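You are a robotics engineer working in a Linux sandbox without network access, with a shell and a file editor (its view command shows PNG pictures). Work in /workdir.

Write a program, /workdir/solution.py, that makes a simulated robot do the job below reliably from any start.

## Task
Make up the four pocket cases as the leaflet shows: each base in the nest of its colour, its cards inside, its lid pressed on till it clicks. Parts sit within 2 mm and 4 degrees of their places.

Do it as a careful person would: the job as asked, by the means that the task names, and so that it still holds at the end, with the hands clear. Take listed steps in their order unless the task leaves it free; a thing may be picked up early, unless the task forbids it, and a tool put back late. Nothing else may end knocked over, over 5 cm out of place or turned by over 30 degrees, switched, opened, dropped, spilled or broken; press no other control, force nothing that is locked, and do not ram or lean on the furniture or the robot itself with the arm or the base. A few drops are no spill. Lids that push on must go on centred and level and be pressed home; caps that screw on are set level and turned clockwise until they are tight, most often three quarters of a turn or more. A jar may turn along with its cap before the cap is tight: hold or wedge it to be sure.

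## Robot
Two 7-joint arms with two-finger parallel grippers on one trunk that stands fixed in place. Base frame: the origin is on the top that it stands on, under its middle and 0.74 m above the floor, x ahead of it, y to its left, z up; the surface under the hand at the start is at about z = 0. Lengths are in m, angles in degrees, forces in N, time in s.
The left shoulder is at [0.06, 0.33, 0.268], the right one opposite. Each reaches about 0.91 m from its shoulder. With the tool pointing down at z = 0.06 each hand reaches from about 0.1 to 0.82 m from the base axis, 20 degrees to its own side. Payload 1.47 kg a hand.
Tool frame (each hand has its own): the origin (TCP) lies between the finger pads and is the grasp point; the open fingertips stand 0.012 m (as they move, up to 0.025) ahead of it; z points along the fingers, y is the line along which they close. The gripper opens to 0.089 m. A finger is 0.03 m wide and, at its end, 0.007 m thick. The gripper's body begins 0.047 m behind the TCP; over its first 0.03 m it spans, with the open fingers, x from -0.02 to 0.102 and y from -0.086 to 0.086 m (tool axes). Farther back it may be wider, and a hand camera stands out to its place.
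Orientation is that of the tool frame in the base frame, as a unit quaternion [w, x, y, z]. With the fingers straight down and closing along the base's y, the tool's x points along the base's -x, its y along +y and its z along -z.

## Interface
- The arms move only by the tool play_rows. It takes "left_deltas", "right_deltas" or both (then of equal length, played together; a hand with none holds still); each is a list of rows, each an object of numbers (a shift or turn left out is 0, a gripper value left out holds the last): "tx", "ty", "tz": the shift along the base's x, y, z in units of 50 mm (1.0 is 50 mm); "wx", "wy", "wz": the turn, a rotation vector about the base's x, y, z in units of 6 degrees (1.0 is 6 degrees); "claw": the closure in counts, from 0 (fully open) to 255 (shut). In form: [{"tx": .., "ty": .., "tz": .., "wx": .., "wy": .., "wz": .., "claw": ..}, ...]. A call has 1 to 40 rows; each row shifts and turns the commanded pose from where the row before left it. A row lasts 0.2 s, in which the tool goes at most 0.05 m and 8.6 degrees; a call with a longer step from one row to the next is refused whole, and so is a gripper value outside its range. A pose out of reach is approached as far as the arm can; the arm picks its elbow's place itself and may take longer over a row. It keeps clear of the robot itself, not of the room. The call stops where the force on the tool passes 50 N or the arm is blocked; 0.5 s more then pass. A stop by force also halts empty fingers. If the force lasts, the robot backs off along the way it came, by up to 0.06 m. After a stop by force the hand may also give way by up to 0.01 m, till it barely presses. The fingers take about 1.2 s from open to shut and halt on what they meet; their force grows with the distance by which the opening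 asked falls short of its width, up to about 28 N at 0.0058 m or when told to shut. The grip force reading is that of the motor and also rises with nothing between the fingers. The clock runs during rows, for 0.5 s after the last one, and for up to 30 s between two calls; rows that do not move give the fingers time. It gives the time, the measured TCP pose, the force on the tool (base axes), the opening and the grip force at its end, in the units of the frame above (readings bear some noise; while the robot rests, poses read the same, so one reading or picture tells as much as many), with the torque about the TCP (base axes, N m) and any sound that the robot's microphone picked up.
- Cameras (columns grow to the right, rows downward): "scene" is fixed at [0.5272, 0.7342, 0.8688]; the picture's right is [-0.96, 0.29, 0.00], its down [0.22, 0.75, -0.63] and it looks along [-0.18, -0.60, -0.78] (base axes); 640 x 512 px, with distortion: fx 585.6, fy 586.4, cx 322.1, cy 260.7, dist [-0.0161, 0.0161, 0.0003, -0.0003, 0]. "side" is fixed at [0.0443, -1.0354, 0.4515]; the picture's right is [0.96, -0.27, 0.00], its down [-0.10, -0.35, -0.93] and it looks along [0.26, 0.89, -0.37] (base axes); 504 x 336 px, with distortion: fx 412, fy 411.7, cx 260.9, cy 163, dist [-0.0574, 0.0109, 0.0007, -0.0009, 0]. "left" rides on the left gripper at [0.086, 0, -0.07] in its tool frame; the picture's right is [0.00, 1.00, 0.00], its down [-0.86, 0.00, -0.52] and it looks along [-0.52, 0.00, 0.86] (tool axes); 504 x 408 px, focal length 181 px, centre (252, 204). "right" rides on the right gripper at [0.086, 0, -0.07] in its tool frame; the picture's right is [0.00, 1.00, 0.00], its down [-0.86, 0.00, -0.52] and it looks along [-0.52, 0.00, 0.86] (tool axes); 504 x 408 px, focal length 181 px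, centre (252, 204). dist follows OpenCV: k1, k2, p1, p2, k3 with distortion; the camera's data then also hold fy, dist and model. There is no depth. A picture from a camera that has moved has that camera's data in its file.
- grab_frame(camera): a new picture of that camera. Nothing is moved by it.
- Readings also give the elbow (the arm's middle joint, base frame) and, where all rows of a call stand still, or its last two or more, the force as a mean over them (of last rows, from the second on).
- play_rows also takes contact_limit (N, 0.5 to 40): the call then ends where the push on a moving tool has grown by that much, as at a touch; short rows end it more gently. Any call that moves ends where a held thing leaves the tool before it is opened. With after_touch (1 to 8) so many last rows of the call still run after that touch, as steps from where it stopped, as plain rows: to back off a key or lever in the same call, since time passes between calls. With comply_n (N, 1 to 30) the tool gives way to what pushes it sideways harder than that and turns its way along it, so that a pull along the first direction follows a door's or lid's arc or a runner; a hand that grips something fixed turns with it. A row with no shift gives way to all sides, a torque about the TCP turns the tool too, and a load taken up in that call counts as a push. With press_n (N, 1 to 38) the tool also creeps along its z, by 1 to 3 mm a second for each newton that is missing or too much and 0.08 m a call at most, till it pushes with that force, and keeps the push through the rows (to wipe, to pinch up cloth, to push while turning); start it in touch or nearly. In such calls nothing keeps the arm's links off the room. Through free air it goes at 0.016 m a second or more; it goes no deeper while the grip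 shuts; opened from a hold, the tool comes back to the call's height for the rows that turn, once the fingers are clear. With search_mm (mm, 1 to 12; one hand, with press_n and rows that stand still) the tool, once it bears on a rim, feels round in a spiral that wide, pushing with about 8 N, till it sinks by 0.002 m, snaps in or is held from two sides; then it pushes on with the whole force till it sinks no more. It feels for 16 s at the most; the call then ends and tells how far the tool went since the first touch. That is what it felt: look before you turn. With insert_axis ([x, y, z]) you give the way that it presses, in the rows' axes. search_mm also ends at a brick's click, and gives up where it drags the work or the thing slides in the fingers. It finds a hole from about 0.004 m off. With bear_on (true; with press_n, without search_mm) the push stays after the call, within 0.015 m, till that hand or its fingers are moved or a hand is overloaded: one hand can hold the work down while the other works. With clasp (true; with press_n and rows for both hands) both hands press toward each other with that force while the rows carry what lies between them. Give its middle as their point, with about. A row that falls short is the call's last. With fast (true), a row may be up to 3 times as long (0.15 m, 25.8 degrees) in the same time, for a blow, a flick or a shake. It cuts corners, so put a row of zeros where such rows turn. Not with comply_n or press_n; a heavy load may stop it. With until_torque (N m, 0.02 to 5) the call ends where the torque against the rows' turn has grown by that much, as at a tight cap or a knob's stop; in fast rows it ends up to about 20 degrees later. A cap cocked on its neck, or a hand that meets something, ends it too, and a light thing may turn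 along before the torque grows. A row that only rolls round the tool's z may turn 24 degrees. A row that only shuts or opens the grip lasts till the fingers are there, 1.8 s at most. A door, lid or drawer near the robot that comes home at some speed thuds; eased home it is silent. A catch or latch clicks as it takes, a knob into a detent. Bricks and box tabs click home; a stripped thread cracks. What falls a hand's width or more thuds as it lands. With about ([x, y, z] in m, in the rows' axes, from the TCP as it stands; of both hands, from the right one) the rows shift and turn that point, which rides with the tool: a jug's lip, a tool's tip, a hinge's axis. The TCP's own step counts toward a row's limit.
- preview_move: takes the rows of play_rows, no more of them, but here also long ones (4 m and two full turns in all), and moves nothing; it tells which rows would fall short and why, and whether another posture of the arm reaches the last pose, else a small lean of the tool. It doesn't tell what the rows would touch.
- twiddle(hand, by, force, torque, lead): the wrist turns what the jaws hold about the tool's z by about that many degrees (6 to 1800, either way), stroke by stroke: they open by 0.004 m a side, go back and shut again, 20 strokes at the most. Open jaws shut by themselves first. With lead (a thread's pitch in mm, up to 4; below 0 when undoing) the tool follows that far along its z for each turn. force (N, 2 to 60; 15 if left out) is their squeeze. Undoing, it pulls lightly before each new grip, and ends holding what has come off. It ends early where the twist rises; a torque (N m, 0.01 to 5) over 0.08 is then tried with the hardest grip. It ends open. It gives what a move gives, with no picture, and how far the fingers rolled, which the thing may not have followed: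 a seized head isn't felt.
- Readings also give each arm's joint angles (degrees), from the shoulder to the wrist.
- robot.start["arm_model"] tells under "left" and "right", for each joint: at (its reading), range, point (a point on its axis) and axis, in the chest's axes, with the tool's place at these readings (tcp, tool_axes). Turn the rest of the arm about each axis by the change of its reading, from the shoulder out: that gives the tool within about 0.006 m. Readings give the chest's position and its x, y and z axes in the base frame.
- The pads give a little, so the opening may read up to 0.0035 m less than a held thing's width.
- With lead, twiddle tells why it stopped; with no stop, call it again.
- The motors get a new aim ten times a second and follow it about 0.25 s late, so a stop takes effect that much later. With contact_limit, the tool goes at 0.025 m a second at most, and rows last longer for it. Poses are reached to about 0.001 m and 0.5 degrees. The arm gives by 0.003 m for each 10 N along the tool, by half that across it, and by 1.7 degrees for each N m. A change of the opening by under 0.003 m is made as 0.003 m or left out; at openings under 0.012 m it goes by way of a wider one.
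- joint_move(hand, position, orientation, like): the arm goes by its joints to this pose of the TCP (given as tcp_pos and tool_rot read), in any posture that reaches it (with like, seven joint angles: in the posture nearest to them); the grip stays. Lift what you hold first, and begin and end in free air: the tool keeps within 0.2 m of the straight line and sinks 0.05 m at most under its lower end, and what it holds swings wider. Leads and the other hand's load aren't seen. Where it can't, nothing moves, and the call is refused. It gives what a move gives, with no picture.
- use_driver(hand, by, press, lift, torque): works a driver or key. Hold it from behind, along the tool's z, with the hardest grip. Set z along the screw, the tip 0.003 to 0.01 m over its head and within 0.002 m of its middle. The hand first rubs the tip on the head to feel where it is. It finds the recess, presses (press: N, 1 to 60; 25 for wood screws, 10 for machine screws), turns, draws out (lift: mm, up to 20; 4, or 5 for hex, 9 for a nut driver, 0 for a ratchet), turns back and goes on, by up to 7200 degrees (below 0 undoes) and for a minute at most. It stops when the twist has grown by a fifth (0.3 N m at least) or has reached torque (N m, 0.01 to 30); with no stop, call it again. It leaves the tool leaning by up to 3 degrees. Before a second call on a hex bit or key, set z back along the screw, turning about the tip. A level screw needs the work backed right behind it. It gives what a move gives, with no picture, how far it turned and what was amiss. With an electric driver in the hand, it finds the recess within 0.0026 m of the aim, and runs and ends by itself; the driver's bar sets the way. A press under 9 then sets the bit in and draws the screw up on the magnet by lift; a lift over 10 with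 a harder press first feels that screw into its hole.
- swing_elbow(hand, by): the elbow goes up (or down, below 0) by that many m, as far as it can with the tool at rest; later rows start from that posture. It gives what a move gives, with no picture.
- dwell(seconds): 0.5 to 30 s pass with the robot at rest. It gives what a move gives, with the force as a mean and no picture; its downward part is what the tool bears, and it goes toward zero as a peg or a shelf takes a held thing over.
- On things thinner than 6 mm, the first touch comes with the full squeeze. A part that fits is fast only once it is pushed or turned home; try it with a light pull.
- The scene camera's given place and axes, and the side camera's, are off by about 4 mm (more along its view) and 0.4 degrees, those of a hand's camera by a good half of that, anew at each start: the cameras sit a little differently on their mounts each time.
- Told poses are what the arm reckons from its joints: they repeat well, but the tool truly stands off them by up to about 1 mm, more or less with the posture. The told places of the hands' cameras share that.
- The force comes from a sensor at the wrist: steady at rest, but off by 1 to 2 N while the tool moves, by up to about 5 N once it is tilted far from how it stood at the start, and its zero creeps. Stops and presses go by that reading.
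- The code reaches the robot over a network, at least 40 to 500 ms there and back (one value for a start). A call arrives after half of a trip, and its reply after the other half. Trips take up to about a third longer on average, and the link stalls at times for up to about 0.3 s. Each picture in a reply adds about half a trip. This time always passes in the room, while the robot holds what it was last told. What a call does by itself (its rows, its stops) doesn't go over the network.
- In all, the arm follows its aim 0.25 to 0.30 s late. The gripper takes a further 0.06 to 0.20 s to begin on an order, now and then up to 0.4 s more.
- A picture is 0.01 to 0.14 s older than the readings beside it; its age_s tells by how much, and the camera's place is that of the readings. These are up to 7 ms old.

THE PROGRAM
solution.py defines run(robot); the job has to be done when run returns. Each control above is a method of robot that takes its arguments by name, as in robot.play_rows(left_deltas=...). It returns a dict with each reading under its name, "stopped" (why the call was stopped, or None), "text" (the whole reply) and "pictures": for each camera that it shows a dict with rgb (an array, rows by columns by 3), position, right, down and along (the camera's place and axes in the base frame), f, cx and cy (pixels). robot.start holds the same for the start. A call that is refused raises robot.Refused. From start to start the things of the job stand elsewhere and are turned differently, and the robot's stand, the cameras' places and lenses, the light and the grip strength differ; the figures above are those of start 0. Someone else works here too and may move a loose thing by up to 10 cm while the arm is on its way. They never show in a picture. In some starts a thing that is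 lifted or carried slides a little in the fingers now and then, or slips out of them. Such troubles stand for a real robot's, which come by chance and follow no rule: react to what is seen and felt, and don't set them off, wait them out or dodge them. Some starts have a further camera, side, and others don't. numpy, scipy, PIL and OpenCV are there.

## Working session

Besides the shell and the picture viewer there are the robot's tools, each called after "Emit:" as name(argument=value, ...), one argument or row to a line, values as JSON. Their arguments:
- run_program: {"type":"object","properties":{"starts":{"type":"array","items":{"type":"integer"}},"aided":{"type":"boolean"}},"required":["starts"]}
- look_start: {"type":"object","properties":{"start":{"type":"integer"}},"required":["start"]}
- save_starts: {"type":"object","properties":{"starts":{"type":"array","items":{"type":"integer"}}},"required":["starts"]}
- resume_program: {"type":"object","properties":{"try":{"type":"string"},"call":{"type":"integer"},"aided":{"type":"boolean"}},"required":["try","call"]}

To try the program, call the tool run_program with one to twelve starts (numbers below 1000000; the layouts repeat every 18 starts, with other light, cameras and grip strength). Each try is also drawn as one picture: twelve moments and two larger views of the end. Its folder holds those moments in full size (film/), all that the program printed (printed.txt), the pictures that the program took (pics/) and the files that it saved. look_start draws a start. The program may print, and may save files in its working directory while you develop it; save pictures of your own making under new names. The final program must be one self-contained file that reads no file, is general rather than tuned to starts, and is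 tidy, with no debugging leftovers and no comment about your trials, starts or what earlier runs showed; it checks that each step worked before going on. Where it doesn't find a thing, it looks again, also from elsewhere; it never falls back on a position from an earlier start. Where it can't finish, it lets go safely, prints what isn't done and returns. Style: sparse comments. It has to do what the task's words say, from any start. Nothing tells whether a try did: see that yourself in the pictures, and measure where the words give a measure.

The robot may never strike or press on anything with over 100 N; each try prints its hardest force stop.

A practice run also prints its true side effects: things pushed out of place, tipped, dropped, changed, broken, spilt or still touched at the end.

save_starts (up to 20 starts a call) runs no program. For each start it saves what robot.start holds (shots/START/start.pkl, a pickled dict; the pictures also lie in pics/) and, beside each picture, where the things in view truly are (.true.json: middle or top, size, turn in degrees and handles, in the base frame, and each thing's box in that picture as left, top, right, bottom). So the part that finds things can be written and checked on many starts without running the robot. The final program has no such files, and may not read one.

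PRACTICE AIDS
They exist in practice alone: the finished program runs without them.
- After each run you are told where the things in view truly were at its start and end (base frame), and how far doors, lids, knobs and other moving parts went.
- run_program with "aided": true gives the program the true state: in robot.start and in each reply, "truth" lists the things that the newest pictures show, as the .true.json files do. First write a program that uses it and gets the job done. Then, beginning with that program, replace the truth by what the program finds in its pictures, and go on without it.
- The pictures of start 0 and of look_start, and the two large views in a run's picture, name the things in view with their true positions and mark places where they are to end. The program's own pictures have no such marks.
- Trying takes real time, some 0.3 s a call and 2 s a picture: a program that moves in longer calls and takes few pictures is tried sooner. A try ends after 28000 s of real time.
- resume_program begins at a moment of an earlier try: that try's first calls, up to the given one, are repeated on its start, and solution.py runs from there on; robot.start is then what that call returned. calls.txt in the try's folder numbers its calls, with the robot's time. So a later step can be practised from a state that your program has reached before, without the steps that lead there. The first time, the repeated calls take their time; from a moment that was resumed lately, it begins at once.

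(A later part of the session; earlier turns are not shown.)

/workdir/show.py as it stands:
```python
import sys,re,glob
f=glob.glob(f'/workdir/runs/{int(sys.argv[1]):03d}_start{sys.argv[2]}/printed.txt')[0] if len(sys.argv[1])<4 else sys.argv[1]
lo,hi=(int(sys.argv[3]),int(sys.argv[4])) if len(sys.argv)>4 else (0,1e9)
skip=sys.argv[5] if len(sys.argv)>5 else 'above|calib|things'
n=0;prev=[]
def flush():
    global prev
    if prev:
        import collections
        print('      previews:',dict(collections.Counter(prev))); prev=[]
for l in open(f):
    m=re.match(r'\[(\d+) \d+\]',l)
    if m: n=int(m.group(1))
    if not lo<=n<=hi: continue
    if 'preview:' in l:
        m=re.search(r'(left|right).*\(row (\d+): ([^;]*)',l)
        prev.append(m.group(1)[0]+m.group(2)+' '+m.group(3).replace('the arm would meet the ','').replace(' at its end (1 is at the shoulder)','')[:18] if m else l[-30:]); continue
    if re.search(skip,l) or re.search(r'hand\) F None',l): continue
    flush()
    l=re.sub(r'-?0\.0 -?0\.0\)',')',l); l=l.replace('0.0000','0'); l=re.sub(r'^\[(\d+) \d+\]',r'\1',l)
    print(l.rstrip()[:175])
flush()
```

View /workdir/a.png

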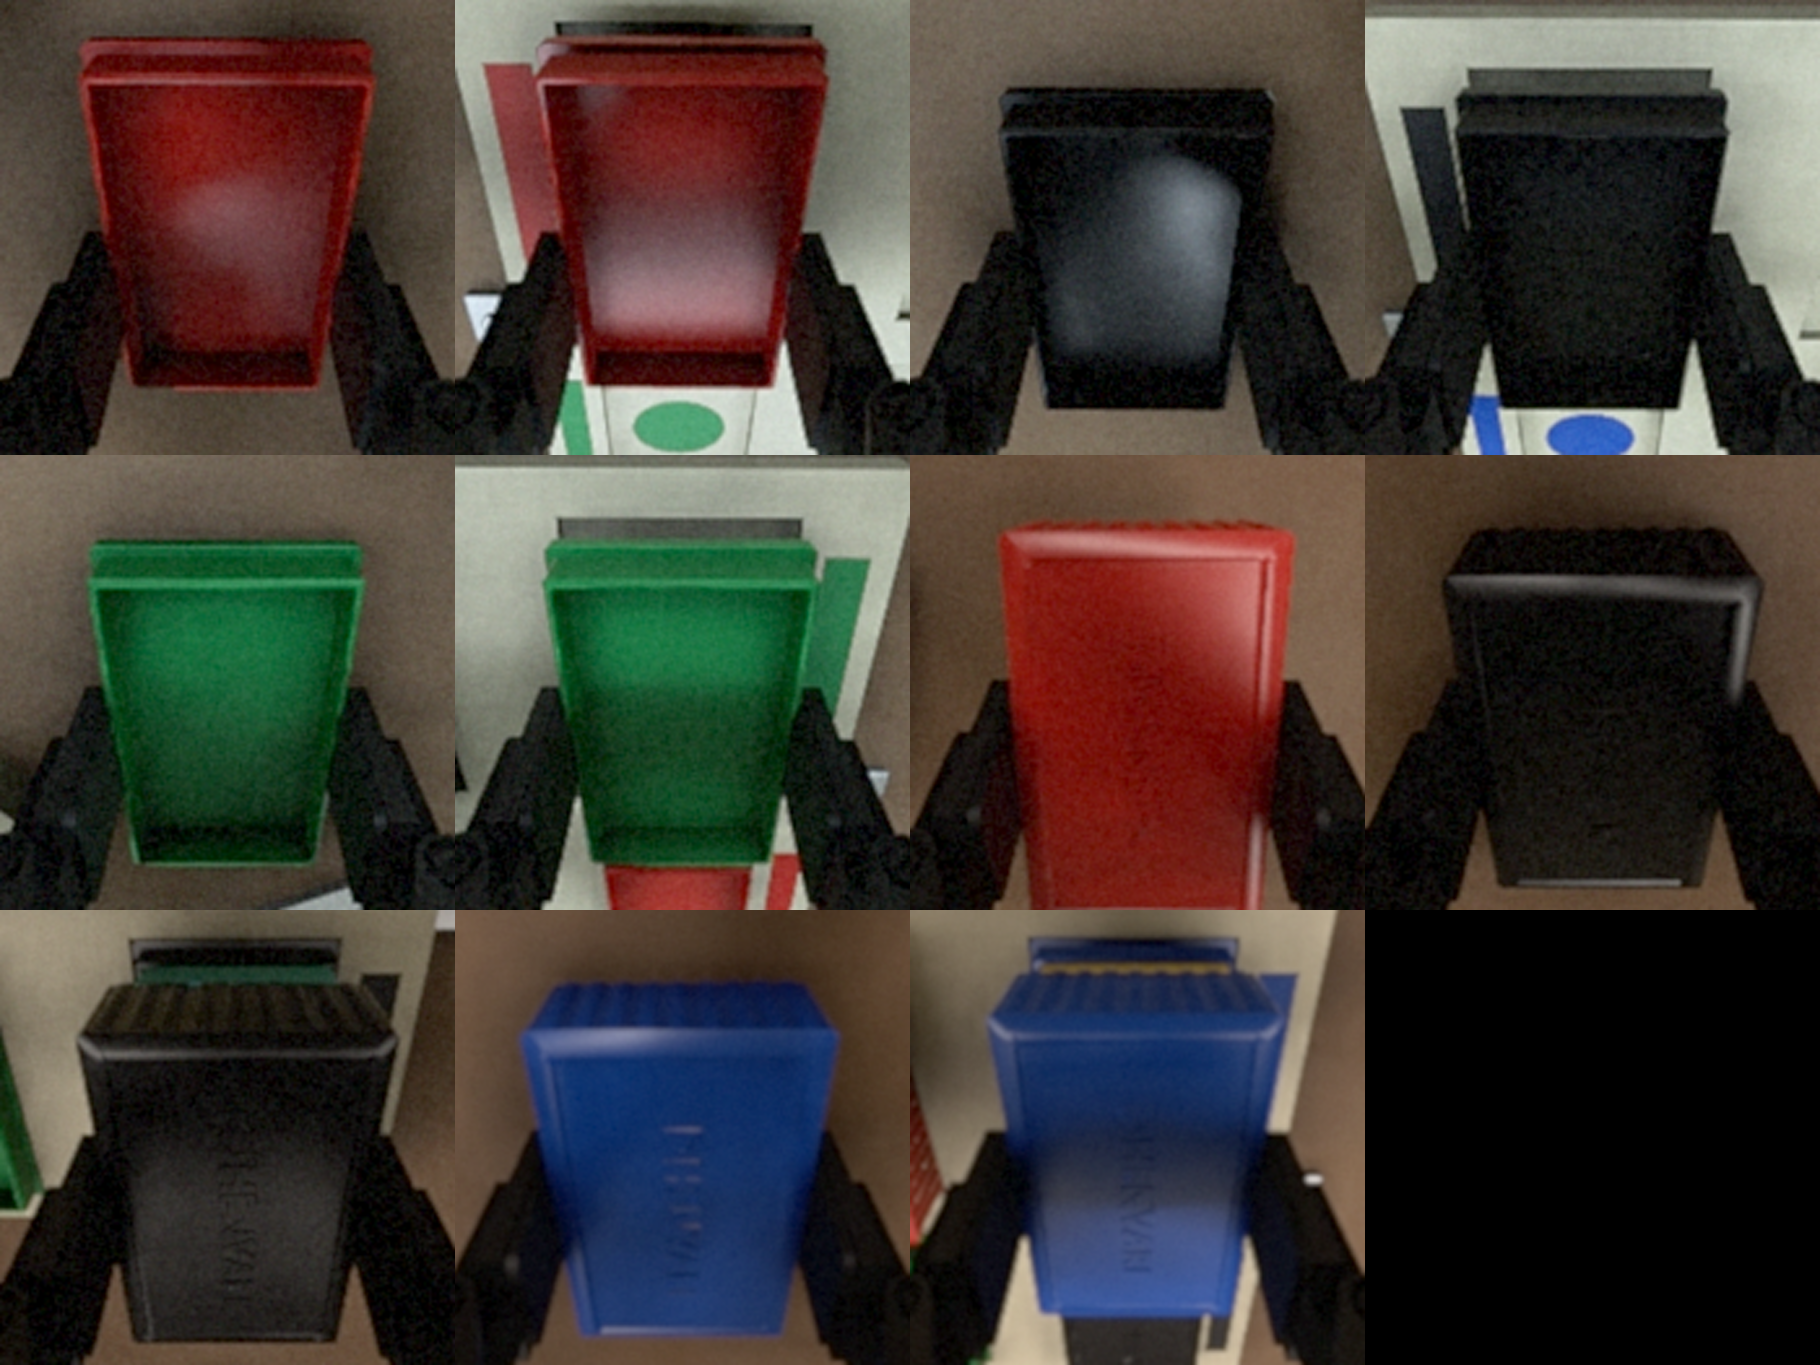

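```bash
cd /workdir; python3 show.py 12 12 335 480 'above|shut|in hand|hover|down' | head -16; echo; python3 show.py 12 1 180 330 'above|shut|in hand|hover|down'| head -16;  echo; python3 show.py 12 3 130 540 'above|shut|hover|plan' | awk '!/in hand/' | cut -c1-110 | head -50; grep -h "cannot\|neither\|couldn\|wasn\|no clear\|didn't" runs/012_start*/printed.txt | grep -v preview | sort | uniq -c
```

```text
      previews: {'l2 other arm': 9}
345 plan left (0.1207 -0.1840 0 | 90.6 ) grip (0.0054 0 0.0278 | 0.0 15.0 0.0) 0.074 turn None ev 1.85 w 3.7 [-82.32   0.45 172.91]
      previews: {'l2 other arm': 12}
361 plan left (0.1215 -0.1809 -0.0001 | 89.7 ) grip (0.0054 0 0.0278 | 0.0 15.0 0.0) 0.074 turn None ev 3.03 w 3.3 [-82.02   0.45 171.73]
372 == lid red
      previews: {'l2 other arm': 12}
388 plan right (0.1208 -0.1788 -0.0001 | -90.5 ) grip (-0.0110 0 0.0290 | 0.0 ) 0.074 turn None ev 2.15 w 3.9 [ 69.42   0.17 200.11]
      previews: {'l9 other arm': 8, 'r17 joint 1': 2, 'l18 other arm': 2}
411 plan right (0.1195 -0.1791 0.0003 | 89.8 ) grip (0.0110 0 0.0290 | 180.0 ) 0.074 turn None ev 7.71 w 4.5 [ 69.81   0.17 199.95]
      previews: {'l9 other arm': 8, 'r17 joint 1': 2, 'l18 other arm': 2}
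434 plan right (0.1197 -0.1796 0.0004 | -90.2 ) grip (-0.0110 0 0.0290 | 0.0 ) 0.074 turn None ev 12.35 w 4.1 [ 69.69   0.17 200.06]
      previews: {'l9 other arm': 8, 'r17 joint 1': 2, 'l18 other arm': 2}
457 plan right (0.1197 -0.1794 0.0003 | 89.7 ) grip (0.0110 0 0.0290 | 180.0 ) 0.074 turn None ev 17.16 w 4.3 [ 69.7    0.17 200.02]
      previews: {'l9 other arm': 8, 'r17 joint 1': 2, 'l18 other arm': 2}
480 plan right (0.1197 -0.1794 0.0003 | -90.2 ) grip (-0.0110 0 0.0290 | 0.0 ) 0.074 turn None ev 22.51 w 4.5 [ 69.7    0.17 200.06]

186 == card pack green
      previews: {'l8 other arm': 7, 'l9 other arm': 3, 'l11 other arm': 3, 'l17 other arm': 3}
204 plan left (0.1309 -0.1940 0.0001 | -55.9 ) grip (-0.0058 0 0.0293 | 180.0 15.0 0.0) 0.066 turn None ev 0.00 w 3.0 [-86.1    0.47 210.21]
      previews: {'l1 other arm': 16}
228 plan right (0.1164 -0.1723 0.0002 | 124.2 ) grip (0.0110 0 0.0371 | 0.0 ) 0.066 turn None ev 0.00 w 2.2 [73.24  0.17 50.94]
      previews: {'l9 other arm': 10, 'l18 other arm': 6}
252 plan left (0.1313 -0.1931 0.0002 | -55.5 ) grip (-0.0058 0 0.0293 | 180.0 15.0 0.0) 0.066 turn None ev 0.00 w 5.4 [-86.09   0.47 210.55]
      previews: {'l1 other arm': 16}
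274 plan left (0.1313 -0.1931 0.0002 | -55.5 ) grip (-0.0058 0 0.0293 | 180.0 15.0 0.0) 0.066 turn None ev 0.00 w 5.4 [-86.09   0.47 210.55]
      previews: {'l1 other arm': 16}
294 plan left (0.1308 -0.1935 0.0001 | -55.8 ) grip (-0.0058 0 0.0293 | 180.0 15.0 0.0) 0.066 turn None ev 0.00 w 3.9 [-86.13   0.47 210.35]
305 == card pack green
306 plan left (0.1274 -0.1533 0 | 30.3 ) grip (0 0 0.0371 | 180.0 ) 0.066 turn 0 ev 0.00 w 1.4 [-82.06   0.49 292.39]
      previews: {'l1 other arm': 12, 'l2 other arm': 4}
326 plan left (0.1200 -0.1803 0.0001 | -59.8 ) grip (-0.0058 0 0.0293 | 180.0 15.0 0.0) 0.066 turn None ev 0.00 w 3.1 [-86.83   0.45 206.99]

133   down (-0.1 0.7 3.3 | 0.0 0.4 -0.0)
blue base: it didn't go in
140 == base blue
152   down (-0.5 1.0 3.2 | -0.0 0.3 -0.1)
blue base: it didn't go in
159 == base blue
171   down (-0.0 0.2 3.2 | -0.1 )
blue base: it didn't go in
178 == base blue
190   down (-0.7 0.5 -0.9 | -0.1 )
193 == base green
205   down (-0.4 -0.2 2.8 | -0.2 -0.0 -0.1)
green base: it didn't go in
212 == base green
224   down (0.0 0.2 3.2 | 0.2 0.1 -0.1)
green base: it didn't go in
231 == base green
243   down (-0.0 -0.3 3.0 | 0.1 0.0 0.2)
green base: it didn't go in
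250 == base green
262   down (0.1 -0.1 2.9 | 0.2 -0.1 0.1)
green base: it didn't go in
269 == base green
281   down (0.2 0.3 3.0 | 0.2 -0.1 0.1)
green base: it didn't go in
288 == base green
300   down (-0.0 0.1 2.8 | 0.2 -0.2 0.1)
green base: it didn't go in
307 == base green
319   down (0.0 0.3 2.7 | 0.1 0.1 -0.1)
green base: it didn't go in
326 == card pack black
346 == card pack black
358   down (-0.3 0.3 0.4 | -0.1 0.2 0.2)
363 == card pack red
377   down (0.1 -0.0 0.3 | 0.2 0.1 0.2)
382 == card pack blue
      previews: {"l19 robot's body": 1, 'l15 other arm': 1, 'l17 other arm': 1, "l3 robot's body": 1, 'l2 othe
407 == card pack blue
      previews: {'l2 other arm': 10, 'l3 other arm': 3, 'l4 other arm': 3}
yellow card pack: the left arm didn't get there: it fell short
427 == card pack blue
      previews: {'l1 other arm': 16}
yellow card pack: the left arm didn't get there: it fell short
447 == card pack blue
      previews: {'l1 other arm': 16}
yellow card pack: the left arm didn't get there: it fell short
467 == card pack blue
      previews: {'l1 other arm': 16}
yellow card pack: the left arm didn't get there: it fell short
      1 Stopped: there is no clear place to put it down
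      4 black base: it didn't go in
      1 black lid: it didn't go in
      4 blue base: it didn't go in
      1 blue lid: it didn't go in
      9 green base: it didn't go in
      4 pink card pack: it couldn't be approached
      4 red base: it didn't go in
      2 red lid: it couldn't be approached
      7 red lid: it didn't go in
      6 yellow card pack: the left arm didn't get there: it fell short
```

```bash
cd /workdir; ls; wc -l src/*; cat src/a_head.py
```

```text
a.png
b.png
build.py
dev.py
dims.py
ed.py
exp.py
fit0.py
fitjig.py
fitparts.py
lay.py
lg.py
lib0.py
m0.png
m1.png
m2.png
main.py
mock.py
mont.py
pics
runs
shots
show.py
solution.py
src
start0
t1.py
t10.py
t2.py
t3.py
t4.py
t5.py
t6.py
t7.py
t8.py
t9.py
util.py
worlds.pkl
x1.py
  121 src/a_head.py
  382 src/b_vision.py
  225 src/c_arm.py
  129 src/d_bench.py
  410 src/e_job.py
   24 src/z_dev.py
 1291 total
"""Makes up four pocket cases: bases into their nests, card packs into the bases, lids pressed on."""
import itertools
from collections import namedtuple

import cv2
import numpy as np
from scipy.ndimage import gaussian_filter1d
from scipy.optimize import least_squares
from scipy.spatial import ConvexHull
from scipy.spatial.transform import Rotation

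MM = 0.001
DEG = np.pi / 180

(OTHER, HIDDEN, TABLE, BOARD, BAND, RED, BLUE, GREEN, BLACK, WHITE, YELLOW, PINK, TEAL) = range(13)
COLOUR_NAMES = {RED: "red", BLUE: "blue", GREEN: "green", BLACK: "black",
                WHITE: "white", YELLOW: "yellow", PINK: "pink", TEAL: "teal"}

# The leaflet's order. The jig's x points to the leaflet, as does the banded end of each pack.
CARDS = {RED: WHITE, BLUE: YELLOW, GREEN: PINK, BLACK: TEAL}
NESTS = {RED: (0.062, 0.052), BLUE: (0.062, -0.052), GREEN: (-0.062, 0.052), BLACK: (-0.062, -0.052)}
JIG_SIZE = (0.248, 0.216, 0.014)
NEST_FLOOR = 0.010
DOT_RADIUS = 0.0198
STRIPE_SIZE = (0.080, 0.012)
STRIPE_Y = 0.0951
BAND_X = (0.019, 0.035)
LEAFLET_WIDTH, LEAFLET_SLANT, LEAFLET_LEAN = 0.42, 0.306, 30

# profile: (inset, height) up the side, and likewise the edges that show within the outline on a near
# and a far side; grip: width in the fingers; tip: height of the fingertips above the foot;
# entry and seat: height of the foot where the part meets its place and where it is home.
Shape = namedtuple("Shape", "name size profile near_edge far_edge grip tip entry seat")
BASE = Shape("base", (0.0984, 0.0585, 0.017), ((0, 0), (0, 0.005), (0.0021, 0.0169)),
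             (0.0037, 0.017), (0.004, 0.0055), grip=0.055, tip=0.0075, entry=0.014, seat=0.010)
PACK = Shape("card pack", (0.090, 0.050, 0.022), ((0, 0), (0, 0.022)),
             (0, 0.022), None, grip=0.050, tip=0.0145, entry=0.027, seat=0.0145)
LID = Shape("lid", (0.0983, 0.0584, 0.025), ((0.0003, 0), (0, 0.023), (0.003, 0.025)),
            (0.001, 0.0212), None, grip=0.059, tip=0.008, entry=0.027, seat=0.015)

# A hand's frame has its origin at the TCP, z up the wrist and x away from the camera.
HAND_TO_TOOL = np.diag([-1.0, 1.0, -1.0, 1.0])
CAMERA_PLACE = np.array([-0.0858, 0.0, 0.07])
CAMERA_TILT = 31.2
FULL_OPENING = 0.0888
SHOULDERS = {"left": np.array([0.06, 0.33]), "right": np.array([0.06, -0.33])}
SHOULDER_HEIGHT = 0.268
WRIST = 0.247
STRIDE, TURN_STRIDE = 0.045, 8
LOOK_HEIGHT = 0.045


# ---------------------------------------------------------------- geometry

def frame(x=0.0, y=0.0, z=0.0, yaw=0.0, pitch=0.0, roll=0.0):
    pose = np.eye(4)
    pose[:3, :3] = Rotation.from_euler("ZYX", [yaw, pitch, roll], degrees=True).as_matrix()
    pose[:3, 3] = x, y, z
    return pose


def from_vector(vector):
    """Poses from rows of shift and rotation vector."""
    vector = np.asarray(vector, float)
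    pose = np.zeros(vector.shape[:-1] + (4, 4))
    pose[..., :3, :3] = Rotation.from_rotvec(vector[..., 3:]).as_matrix()
    pose[..., :3, 3] = vector[..., :3]
    pose[..., 3, 3] = 1
    return pose


def to_vector(pose):
    return np.r_[pose[:3, 3], Rotation.from_matrix(pose[:3, :3]).as_rotvec()]


def relative(origin, pose):
    return np.linalg.inv(origin) @ pose


def transform(pose, points):
    return points @ np.swapaxes(pose[..., :3, :3], -1, -2) + pose[..., None, :3, 3]


def heading(pose):
    return np.degrees(np.arctan2(-pose[0, 1], pose[1, 1]))


def tilt(pose):
    return np.degrees(np.arccos(np.clip(pose[2, 2], -1, 1)))


def apart(one, other):
    return np.linalg.norm(one[:2, 3] - other[:2, 3])


def wrap(angle, period=360):
    return (angle + period / 2) % period - period / 2


def grid(xs, ys, zs):
    return np.array(list(itertools.product(xs, ys, zs)), float)


def corners(size):
    return grid((-size[0] / 2, size[0] / 2), (-size[1] / 2, size[1] / 2), (0, size[2]))


def circle(radius, z, count):
    angles = np.linspace(0, 2 * np.pi, count, endpoint=False)
    return np.c_[radius * np.cos(angles), radius * np.sin(angles), np.full(count, z)]


def slack(x, y, z, roll, pitch, yaw):
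    """How far a pose may be off along and about its own axes, from mm and degrees."""
    return np.array([x * MM, y * MM, z * MM, roll * DEG, pitch * DEG, yaw * DEG])


def fingertip(opening):
    """How far the fingertips stand ahead of the TCP; the fingers swing on an arc."""
    return np.sqrt(0.055 ** 2 - (0.0355 - (FULL_OPENING - opening) / 2) ** 2) - 0.030
```

```bash
cd /workdir; cat src/b_vision.py
```

```text
# ---------------------------------------------------------------- pictures

def table_colour(rgb, where, known):
    """The commonest colour among the given pixels, or its present shade if it is known."""
    pixels = rgb[where] + 1
    tints = np.log(pixels[:, ::2] / pixels[:, 1:2])
    if known is None:
        counts, *bins = np.histogram2d(*tints.T, bins=60, range=((0.1, 0.7), (-0.7, -0.1)))
        peak = np.unravel_index(cv2.GaussianBlur(counts, (0, 0), 2).argmax(), counts.shape)
        tint = np.array([bins[0][peak[0]], bins[1][peak[1]]])
    else:
        tint = np.log(known[::2] / known[1])
    alike = pixels[np.abs(tints - tint).max(axis=1) < 0.09]
    if len(alike) < 1500:
        return known
    colour = np.median(alike, axis=0) if known is None else known
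    return colour * np.percentile(alike[:, 1], 60) / colour[1]


def label_colours(rgb):
    """Names each pixel of a picture that has been balanced on the table."""
    hue, saturation, value = cv2.split(cv2.cvtColor(rgb, cv2.COLOR_RGB2HSV))
    hue = (hue + 60) % 360 - 60
    labels = np.full(hue.shape, OTHER, np.uint8)
    labels[(saturation < 0.17) | (value < 36)] = BLACK
    labels[(saturation < 0.17) & (value > 145)] = WHITE
    for label, low, high, least, most, bright in (
            (TABLE, 12, 40, 0.28, 0.70, 36), (BOARD, 30, 65, 0.13, 0.40, 120), (BAND, 29, 41, 0.42, 0.80, 105),
            (RED, -8, 10, 0.33, 1, 24), (PINK, -55, -8, 0.12, 0.65, 70), (YELLOW, 41, 65, 0.45, 1, 60),
            (GREEN, 95, 155, 0.20, 1, 0), (TEAL, 155, 200, 0.20, 1, 50), (BLUE, 205, 250, 0.25, 1, 0)):
        labels[(hue >= low) & (hue < high) & (saturation > least) & (saturation <= most)
               & (value > bright) & (value * saturation > 9)] = label
    return labels


class View:
    """A hand camera's picture, with the pose it was taken from and its pixels named by colour."""

    def __init__(self, picture, hand, opening, mount, table):
        self.rgb = np.asarray(picture["rgb"], np.float32)
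        self.focal = picture["f"]
        self.centre = np.array([picture["cx"], picture["cy"]]) - 0.5
        # The camera's axes are told more finely than the tool's, its place less finely.
        axes = Rotation.from_matrix(np.array([picture[k] for k in ("right", "down", "along")]).T).as_matrix()
        on_hand = frame(*CAMERA_PLACE, pitch=-CAMERA_TILT) @ frame(yaw=90, roll=180)
        self.hand = hand.copy()
        self.hand[:3, :3] = axes @ on_hand[:3, :3].T
        self.told = self.hand @ on_hand
        self.camera = self.told @ from_vector(mount)
        self.blocked = self.finger_mask(opening)
        rows, columns = np.indices(self.blocked.shape)
        spots = self.onto_plane(np.dstack([columns, rows]), 0)
        nearby = (np.abs(spots[..., 0] - 0.33) < 0.35) & (np.abs(spots[..., 1]) < 0.7)
        smooth = cv2.GaussianBlur(self.rgb, (0, 0), 0.8)
        self.table = table_colour(smooth, nearby & ~self.blocked, table)
        shade = np.median(smooth, axis=(0, 1)) + 1 if self.table is None else self.table
        self.labels = label_colours((smooth * (np.array([100, 75, 57]) / shade)).astype(np.float32))
        self.labels[self.blocked] = HIDDEN
        across, down = (cv2.Sobel(np.sqrt(smooth + 4), cv2.CV_32F, dx, 1 - dx) for dx in (1, 0))
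        self.gradients = np.dstack([np.sum(a * b, axis=2) * ~self.blocked
                                    for a, b in ((across, across), (across, down), (down, down))])

    def finger_mask(self, opening):
        mask = np.zeros(self.rgb.shape[:2], bool)
        mask[int(0.8 * len(mask)):] = True
        inner, tip = opening / 2, -fingertip(opening)
        pad = ((inner, tip), (inner + 0.007, tip), (inner, tip + 0.04), (inner + 0.014, tip + 0.04))
        link = ((inner, tip + 0.035), (inner + 0.016, tip + 0.032), (inner + 0.034, tip + 0.05),
                (0.06, 0.075), (0.02, 0.075))
        for side, (outline, half) in itertools.product((-1, 1), ((pad, 0.015), (link, 0.010))):
            points = np.array([(x, side * y, z) for x in (-half, half) for y, z in outline])
            mask |= self.cover(transform(self.hand, points), 3)
        return mask

    def project(self, points):
        local = (points - self.camera[:3, 3]) @ self.camera[:3, :3]
        return local[..., :2] / np.maximum(local[..., 2:], 0.005) * self.focal + self.centre

    def onto_plane(self, pixels, z):
        flat = (pixels - self.centre) / self.focal
        rays = flat @ self.camera[:3, :2].T + self.camera[:3, 2]
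        return self.camera[:3, 3] + rays * (z - self.camera[2, 3]) / np.minimum(rays[..., 2:], -0.01)

    def cover(self, points, margin=0):
        """The pixels within the outline of these points."""
        mask = np.zeros(self.rgb.shape[:2], np.uint8)
        depth = (points - self.camera[:3, 3]) @ self.camera[:3, 2] - 0.01
        ahead, behind = points[depth > 0], points[depth <= 0]
        shares = depth[depth > 0, None] / (depth[depth > 0, None] - depth[depth <= 0])
        cuts = ahead[:, None] + (behind - ahead[:, None]) * shares[..., None]
        if len(ahead):
            pixels = self.project(np.vstack([ahead, cuts.reshape(-1, 3)]))
            cv2.fillConvexPoly(mask, cv2.convexHull(np.round(pixels).astype(np.int32)), 1)
        return cv2.dilate(mask, np.ones((2 * margin + 1,) * 2, np.uint8)) > 0

    def at(self, image, points, outside):
        column, row = np.moveaxis(np.round(self.project(points)).astype(int), -1, 0)
        inside = (row >= 3) & (row < image.shape[0] - 3) & (column >= 3) & (column < image.shape[1] - 3)
        return np.where(inside, image[row * inside, column * inside], outside)

    def label(self, points):
        return self.at(self.labels, points, HIDDEN)

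    def blobs(self, mask, z, smallest, largest):
        """The patches of the mask whose area on the plane at z is within bounds, as points on that plane."""
        mask = cv2.morphologyEx(mask.astype(np.uint8), cv2.MORPH_OPEN, np.ones((2, 2), np.uint8))
        count, patches, stats, _ = cv2.connectedComponentsWithStats(mask, connectivity=4)
        for index in range(1, count):
            if stats[index, cv2.CC_STAT_AREA] >= 25:
                points = self.onto_plane(np.argwhere(patches == index)[:, ::-1], z)
                depth = (points - self.camera[:3, 3]) @ self.camera[:3, 2]
                area = np.sum(depth ** 3) / (self.focal ** 2 * (self.camera[2, 3] - z))
                if smallest < area < largest:
                    yield points

    def normals(self, pose, rows):
        pixels = self.project(transform(pose, rows[:, :3]))
        along = self.project(transform(pose, rows[:, :3] + 1e-5 * rows[:, 3:])) - pixels
        return along[:, ::-1] * (1, -1) / np.linalg.norm(along, axis=1, keepdims=True)

    def edge_strength(self, points, normals):
        """From 0 to 1, how plainly the picture shows an edge with that normal at each point."""
        gradients = cv2.remap(self.gradients, self.project(points).astype(np.float32), None, cv2.INTER_LINEAR)
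        nx, ny = normals.T
        slope = np.sqrt(np.abs(np.sum(gradients * np.c_[nx * nx, 2 * nx * ny, ny * ny], axis=-1)))
        return slope / (slope + 6)

    def edges_across(self, pixels, normals, reach):
        """How far along each normal the strongest nearby edge lies, and whether there is one."""
        steps = np.arange(-reach - 2, reach + 2.01, 0.25)
        lines = pixels[:, None] + normals[:, None] * steps[:, None]
        along = (normals[:, ::-1] * (-1, 1))[:, None]
        profiles = sum(cv2.remap(self.rgb, (lines + k * along).astype(np.float32), None, cv2.INTER_LINEAR)
                       for k in (-1, 0, 1)) / 3
        slope = 4 * np.linalg.norm(gaussian_filter1d(profiles, 2.4, axis=1, order=1), axis=2)
        peaks = (slope >= np.roll(slope, 1, axis=1)) & (slope >= np.roll(slope, -1, axis=1))
        weight = slope * peaks * (np.abs(steps) <= reach) * np.exp(-0.5 * (steps / reach) ** 2)
        best = np.clip(weight.argmax(axis=1), 2, len(steps) - 3)
        before, peak, after = (slope[np.arange(len(best)), best + k] for k in (-2, 0, 2))
        fraction = np.clip(0.5 * (before - after) / np.minimum(before - 2 * peak + after, -1e-6), -1, 1)
        return steps[best] + 0.5 * fraction, weight.max(axis=1) > 2.5


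# ---------------------------------------------------------------- fitting models to pictures

Fit = namedtuple("Fit", "pose information support score", defaults=(0,))


def climb(score, poses, spread, rounds=6, count=250):
    """Random search for the pose of best score, from the given poses on."""
    random = np.random.default_rng(0)
    for step in range(rounds):
        best = poses[np.argsort(-score(poses))[:12]]
        changes = from_vector(random.normal(size=(count, 6)) * spread * 0.7 ** step)
        poses = np.concatenate([best, best[random.integers(len(best), size=count)] @ changes])
    return poses[np.argmax(score(poses))]


def segment(start, end, count):
    """Rows of point and direction along an edge, short of its ends."""
    start, end = np.array(start, float), np.array(end, float)
    points = start + (end - start) * np.linspace(0, 1, count + 2)[1:-1, None]
    return np.hstack([points, np.tile((end - start) / np.linalg.norm(end - start), (count, 1))])


def rectangle(x, y, length, width, z, counts):
    ring = [(x + a * length / 2, y + b * width / 2, z) for a, b in ((-1, -1), (1, -1), (1, 1), (-1, 1))]
    return [segment(ring[i], ring[(i + 1) % 4], counts[i % 2]) for i in range(4)]


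def jig_edges(eye):
    edges = rectangle(0, 0, *JIG_SIZE, (30, 30))
    radial = circle(1, 0, 20)
    for x, y in NESTS.values():
        edges += rectangle(x, np.sign(y) * STRIPE_Y, *STRIPE_SIZE, JIG_SIZE[2], (14, 2))
        edges.append(np.hstack([radial * DOT_RADIUS + (x, y, NEST_FLOOR), np.cross((0, 0, 1), radial)]))
    return np.vstack(edges)


def part_edges(shape, eye):
    """The part's outline as seen from the eye, and the plain edges within it."""
    edges = []
    insets, heights = np.array(shape.profile).T
    for axis, side in itertools.product((0, 1), (-1, 1)):
        beyond = side * eye[axis] - shape.size[axis] / 2
        levels = [shape.profile[np.argmax((-beyond - insets) / np.maximum(eye[2] - heights, MM))]]
        slant = beyond / max(eye[2], MM)
        if slant > 0.1:
            levels.append(shape.near_edge)
        elif slant < -0.25 and shape.far_edge:
            levels.append(shape.far_edge)
        for inset, height in levels:
            ends = np.full((2, 3), float(height))
            ends[:, axis] = side * (shape.size[axis] / 2 - inset)
            ends[:, 1 - axis] = np.array([-1, 1]) * (shape.size[1 - axis] / 2 - 0.004)
            edges.append(segment(*ends, (24 if axis else 18) // (1 if (inset, height) == levels[0] else 2)))
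    if shape is PACK:
        edges += [segment((x, -0.022, PACK.size[2]), (x, 0.022, PACK.size[2]), 12) for x in BAND_X]
    return np.vstack(edges)


def fit_edges(views, pose, edges, spread, reaches=(3, 2, 1.5), covers=(), change=(0, 0, 0, 0, 0, 0)):
    """Refines a pose against the pictures' edges. covers are outlines that stand in front of the thing."""
    masks = [np.any([view.blocked] + [view.cover(points, 3) for points in covers], axis=0) for view in views]
    change = np.array(change, float)
    nudges = from_vector(np.eye(6) * 1e-5)
    for reach in reaches:
        now = pose @ from_vector(change)
        slopes, offsets, seen = [np.zeros((0, 6))], [np.zeros(0)], 0
        for view, mask in zip(views, masks):
            rows = edges(relative(now, view.camera)[:3, 3])
            rows = rows[~view.at(mask, transform(now, rows[:, :3]), True)]
            if len(rows) < 2:
                continue
            pixels = view.project(transform(now, rows[:, :3]))
            normals = view.normals(now, rows)
            offset, found = view.edges_across(pixels, normals, reach)
            moved = view.project(transform(now @ nudges, rows[:, :3])) - pixels
            slopes.append((np.sum(moved * normals, axis=2).T / 1e-5)[found])
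            offsets.append(offset[found])
            seen += len(rows)
        slopes, offsets, step = np.vstack(slopes), np.concatenate(offsets), np.zeros(6)
        for scale in np.geomspace(reach, max(0.35, reach / 5), 6):
            weights = 1 / (1 + ((offsets - slopes @ step) / scale) ** 2)
            information = slopes.T @ (slopes * weights[:, None]) + np.diag(spread ** -2)
            step = np.linalg.solve(information, slopes.T @ (weights * offsets) - change / spread ** 2)
        change += step
    support = np.sum(np.exp(-0.5 * ((offsets - slopes @ step) / 0.5) ** 2)) / max(seen, 30)
    return Fit(pose @ from_vector(change), information, support)


def colour_match(view, poses, shape, colour):
    """For each pose, the shares of the part's area that do and don't show its colour, and the shares
    of a ring round it that show that colour and that show table or jig."""
    length, width, height = shape.size
    xs, ys = np.linspace(-1, 1, 10) * (length / 2 - 0.003), np.linspace(-1, 1, 5) * (width / 2 - 0.003)
    area = grid(xs, ys, [height])
    if shape is not PACK:
        area = np.vstack([area, grid(xs[::3], ys[::2], [0.002])])
    banded = (shape is PACK) & (area[:, 0] > BAND_X[0]) & (area[:, 0] < BAND_X[1])
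    labels = view.label(transform(poses, area))
    right = labels == np.where(banded, BAND, colour)
    wrong = ~right & ~np.isin(labels, (HIDDEN, OTHER, BLACK, WHITE))
    ring = np.vstack(rectangle(0, 0, length + 0.008, width + 0.008, 0, (9, 6)))
    eyes = np.einsum("nij,ni->nj", poses[:, :3, :3], view.camera[:3, 3] - poses[:, :3, 3])
    faces_away = np.sum((eyes[:, None] - ring[:, :3]) * np.cross(ring[:, 3:], (0, 0, 1)), axis=2) < 0
    around = view.label(transform(poses, ring[:, :3] + faces_away[..., None] * (0, 0, height)))
    return (right.mean(axis=1), wrong.mean(axis=1), np.mean(around == colour, axis=1),
            np.isin(around, (TABLE, BOARD)).mean(axis=1))


def colour_score(views, poses, shape, colour):
    matches = (colour_match(view, poses, shape, colour) for view in views)
    return sum(right - wrong - spill for right, wrong, spill, _ in matches) / len(views)


def fit_part(views, pose, shape, colour, spread, effort=300):
    """Searches round the pose for the best match of edges and colour, and refines it."""
    rows = [part_edges(shape, relative(pose, view.camera)[:3, 3]) for view in views]
    normals = [view.normals(pose, edges) for view, edges in zip(views, rows)]

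    def score(poses):
        strength = np.mean([view.edge_strength(transform(poses, edges[:, :3]), across).mean(axis=1)
                            for view, edges, across in zip(views, rows, normals)], axis=0)
        return strength + 0.3 * colour_score(views, poses, shape, colour)

    changes = np.random.default_rng(0).normal(size=(4 * effort, 6)) * spread
    changes *= np.linspace(0, 1, len(changes))[:, None] ** 0.5
    best = climb(score, pose @ from_vector(changes), 0.3 * spread, 5, effort)
    fit = fit_edges(views, pose, lambda eye: part_edges(shape, eye), spread, (1.5, 1.25, 1),
                    change=to_vector(relative(pose, best)))
    return fit._replace(score=score(fit.pose[None])[0])


def shows(view, pose, shape, colour):
    right, wrong, spill, ground = (share[0] for share in colour_match(view, pose[None], shape, colour))
    return right > 0.5 and wrong < 0.25 and spill < 0.3 and ground > 0.25


def poses_over(points, z, count=400):
    """Level poses of any heading, spread over the points."""
    random = np.random.default_rng(0)
    vectors = np.zeros((count, 6))
    vectors[:, :2] = points[random.integers(len(points), size=count), :2]
    vectors[:, 2] = z
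    vectors[:, 5] = random.uniform(-np.pi, np.pi, count)
    return from_vector(vectors)


def find_parts(view, colour, ignored):
    """Parts of this colour that lie flat on the table, each as a fit for every shape it may have."""
    shapes = (BASE, LID) if colour in NESTS else (PACK,)
    area = shapes[0].size[0] * shapes[0].size[1]
    mask = (view.labels == colour) & ~ignored
    found = []
    for points in view.blobs(mask, 0.015, 0.25 * area, 6 * area):
        for _ in range(2):
            if len(points) < 25 or min(np.linalg.norm(points[0, :2] - s) for s in SHOULDERS.values()) > 0.9:
                break
            pose = climb(lambda poses: colour_score([view], poses, shapes[-1], colour),
                         poses_over(points, 0), slack(8, 8, 0, 0, 0, 14))
            if not shows(view, pose, shapes[-1], colour):
                break
            found.append({shape: fit_part([view], pose, shape, colour, slack(5, 4, 0.3, 0.03, 0.03, 3), 120)
                          for shape in shapes})
            rest = points[~view.at(view.cover(transform(pose, corners(shapes[-1].size)), 3), points, True)]
            points = rest if len(rest) > 0.2 * len(points) else []
    return found


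def find_jig(views):
    """The jig's pose, from pairs of its coloured dots or stripes."""
    marks, wanted = [], []
    for colour, (x, y) in NESTS.items():
        stripe = grid(x + np.linspace(-0.034, 0.034, 6), [np.sign(y) * STRIPE_Y], [JIG_SIZE[2]])
        dot = grid((x - 0.011, x + 0.011), (y - 0.011, y + 0.011), [NEST_FLOOR])
        marks += [stripe, dot]
        wanted += [colour] * (len(stripe) + len(dot))
    marks += [grid((-0.118, 0, 0.118), np.linspace(-0.09, 0.09, 5), [JIG_SIZE[2]])]
    marks, wanted = np.vstack(marks), np.array(wanted + [BOARD] * 15)

    def score(view, poses):
        labels = view.label(transform(poses, marks))
        return np.mean(np.where(labels == wanted, 1, -0.5 * (labels != HIDDEN)), axis=1)

    found = []
    for view in views:
        spots = [(colour, points[:, :2].mean(axis=0)) for colour in NESTS
                 for points in view.blobs(view.labels == colour, 0.012, 0.0005, 0.002)]
        guesses = []
        for ((first, p), (second, q)), on_stripes in itertools.product(itertools.combinations(spots, 2), (0, 1)):
            a, b = (np.array(NESTS[c]) * (1, STRIPE_Y / 0.052 if on_stripes else 1) for c in (first, second))
            if first != second and abs(np.linalg.norm(q - p) - np.linalg.norm(b - a)) < 0.012:
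                yaw = np.degrees(np.arctan2(*(q - p)[::-1]) - np.arctan2(*(b - a)[::-1]))
                guesses.append(frame(*(p + q) / 2, yaw=yaw) @ frame(*-(a + b) / 2))
        if guesses:
            pose = climb(lambda poses: score(view, poses), np.array(guesses), slack(4, 4, 0, 0, 0, 2), 4, 100)
            found.append((score(view, pose[None])[0], view, pose))
    best, view, pose = max(found, key=lambda entry: entry[0], default=(0, None, None))
    if best < 0.4:
        return None
    return fit_edges([view], pose, jig_edges, slack(9, 9, 0.01, 0.001, 0.001, 3), (4, 3, 2)).pose


def find_leaflet(views, jig):
    """The middle of the leaflet's lower edge, with x pointing away from the jig."""
    half = LEAFLET_WIDTH / 2
    face = frame(pitch=LEAFLET_LEAN)
    along, up = np.linspace(-half, half, 22)[1:-1], np.linspace(0.01, 0.1, 8)
    margin = transform(face, np.vstack([grid([0], along, [0.005, 0.011]), grid([0], (0.006 - half, half - 0.006), up)]))
    beyond = np.vstack([grid([-0.007], along, [0]), transform(face, grid([0], (-half - 0.01, half + 0.01), up))])

    def score(poses):
        total = 0
        for view in views:
            inner, outer = view.label(transform(poses, margin)), view.label(transform(poses, beyond))
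            total += np.mean((inner == WHITE) + 0.7 * (inner == BLACK) - (inner == TABLE), axis=1)
            total += np.mean((outer == TABLE) * 1.0 - (outer == WHITE) - 0.7 * (outer == BLACK), axis=1)
        return total

    guesses = grid(np.arange(0.13, 0.4, 0.008), np.arange(-0.3, 0.31, 0.04), np.arange(-24, 25, 4) * DEG)
    poses = jig @ from_vector(np.insert(guesses, [2, 2, 2], 0, axis=1))
    pose = climb(score, poses, slack(4, 15, 0, 0, 0, 2))
    return pose if score(pose[None])[0] > 1 else None


def calibrate(sightings, jig, mount):
    """The jig's pose and the camera's offset on its mount that best explain one hand's views of the jig."""
    scatter = np.diag(slack(0.4, 0.4, 0.4, 0.06, 0.06, 0.06) ** 2)
    weights = [np.linalg.cholesky(np.linalg.inv(np.linalg.inv(information) + scatter)).T
               for _, _, information in sightings]

    def errors(x):
        place = frame(x[0], x[1], yaw=x[2] / DEG)
        misses = [weight @ to_vector(relative(place, told @ from_vector(x[3:]) @ seen))
                  for weight, (told, seen, _) in zip(weights, sightings)]
        return np.concatenate(misses + [x[3:] / slack(3, 3, 3, 0.4, 0.4, 0.4)])

    x = least_squares(errors, np.r_[jig[:2, 3], heading(jig) * DEG, mount], x_scale=MM, loss="soft_l1", f_scale=2).x
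    return frame(x[0], x[1], yaw=x[2] / DEG), x[3:]
```

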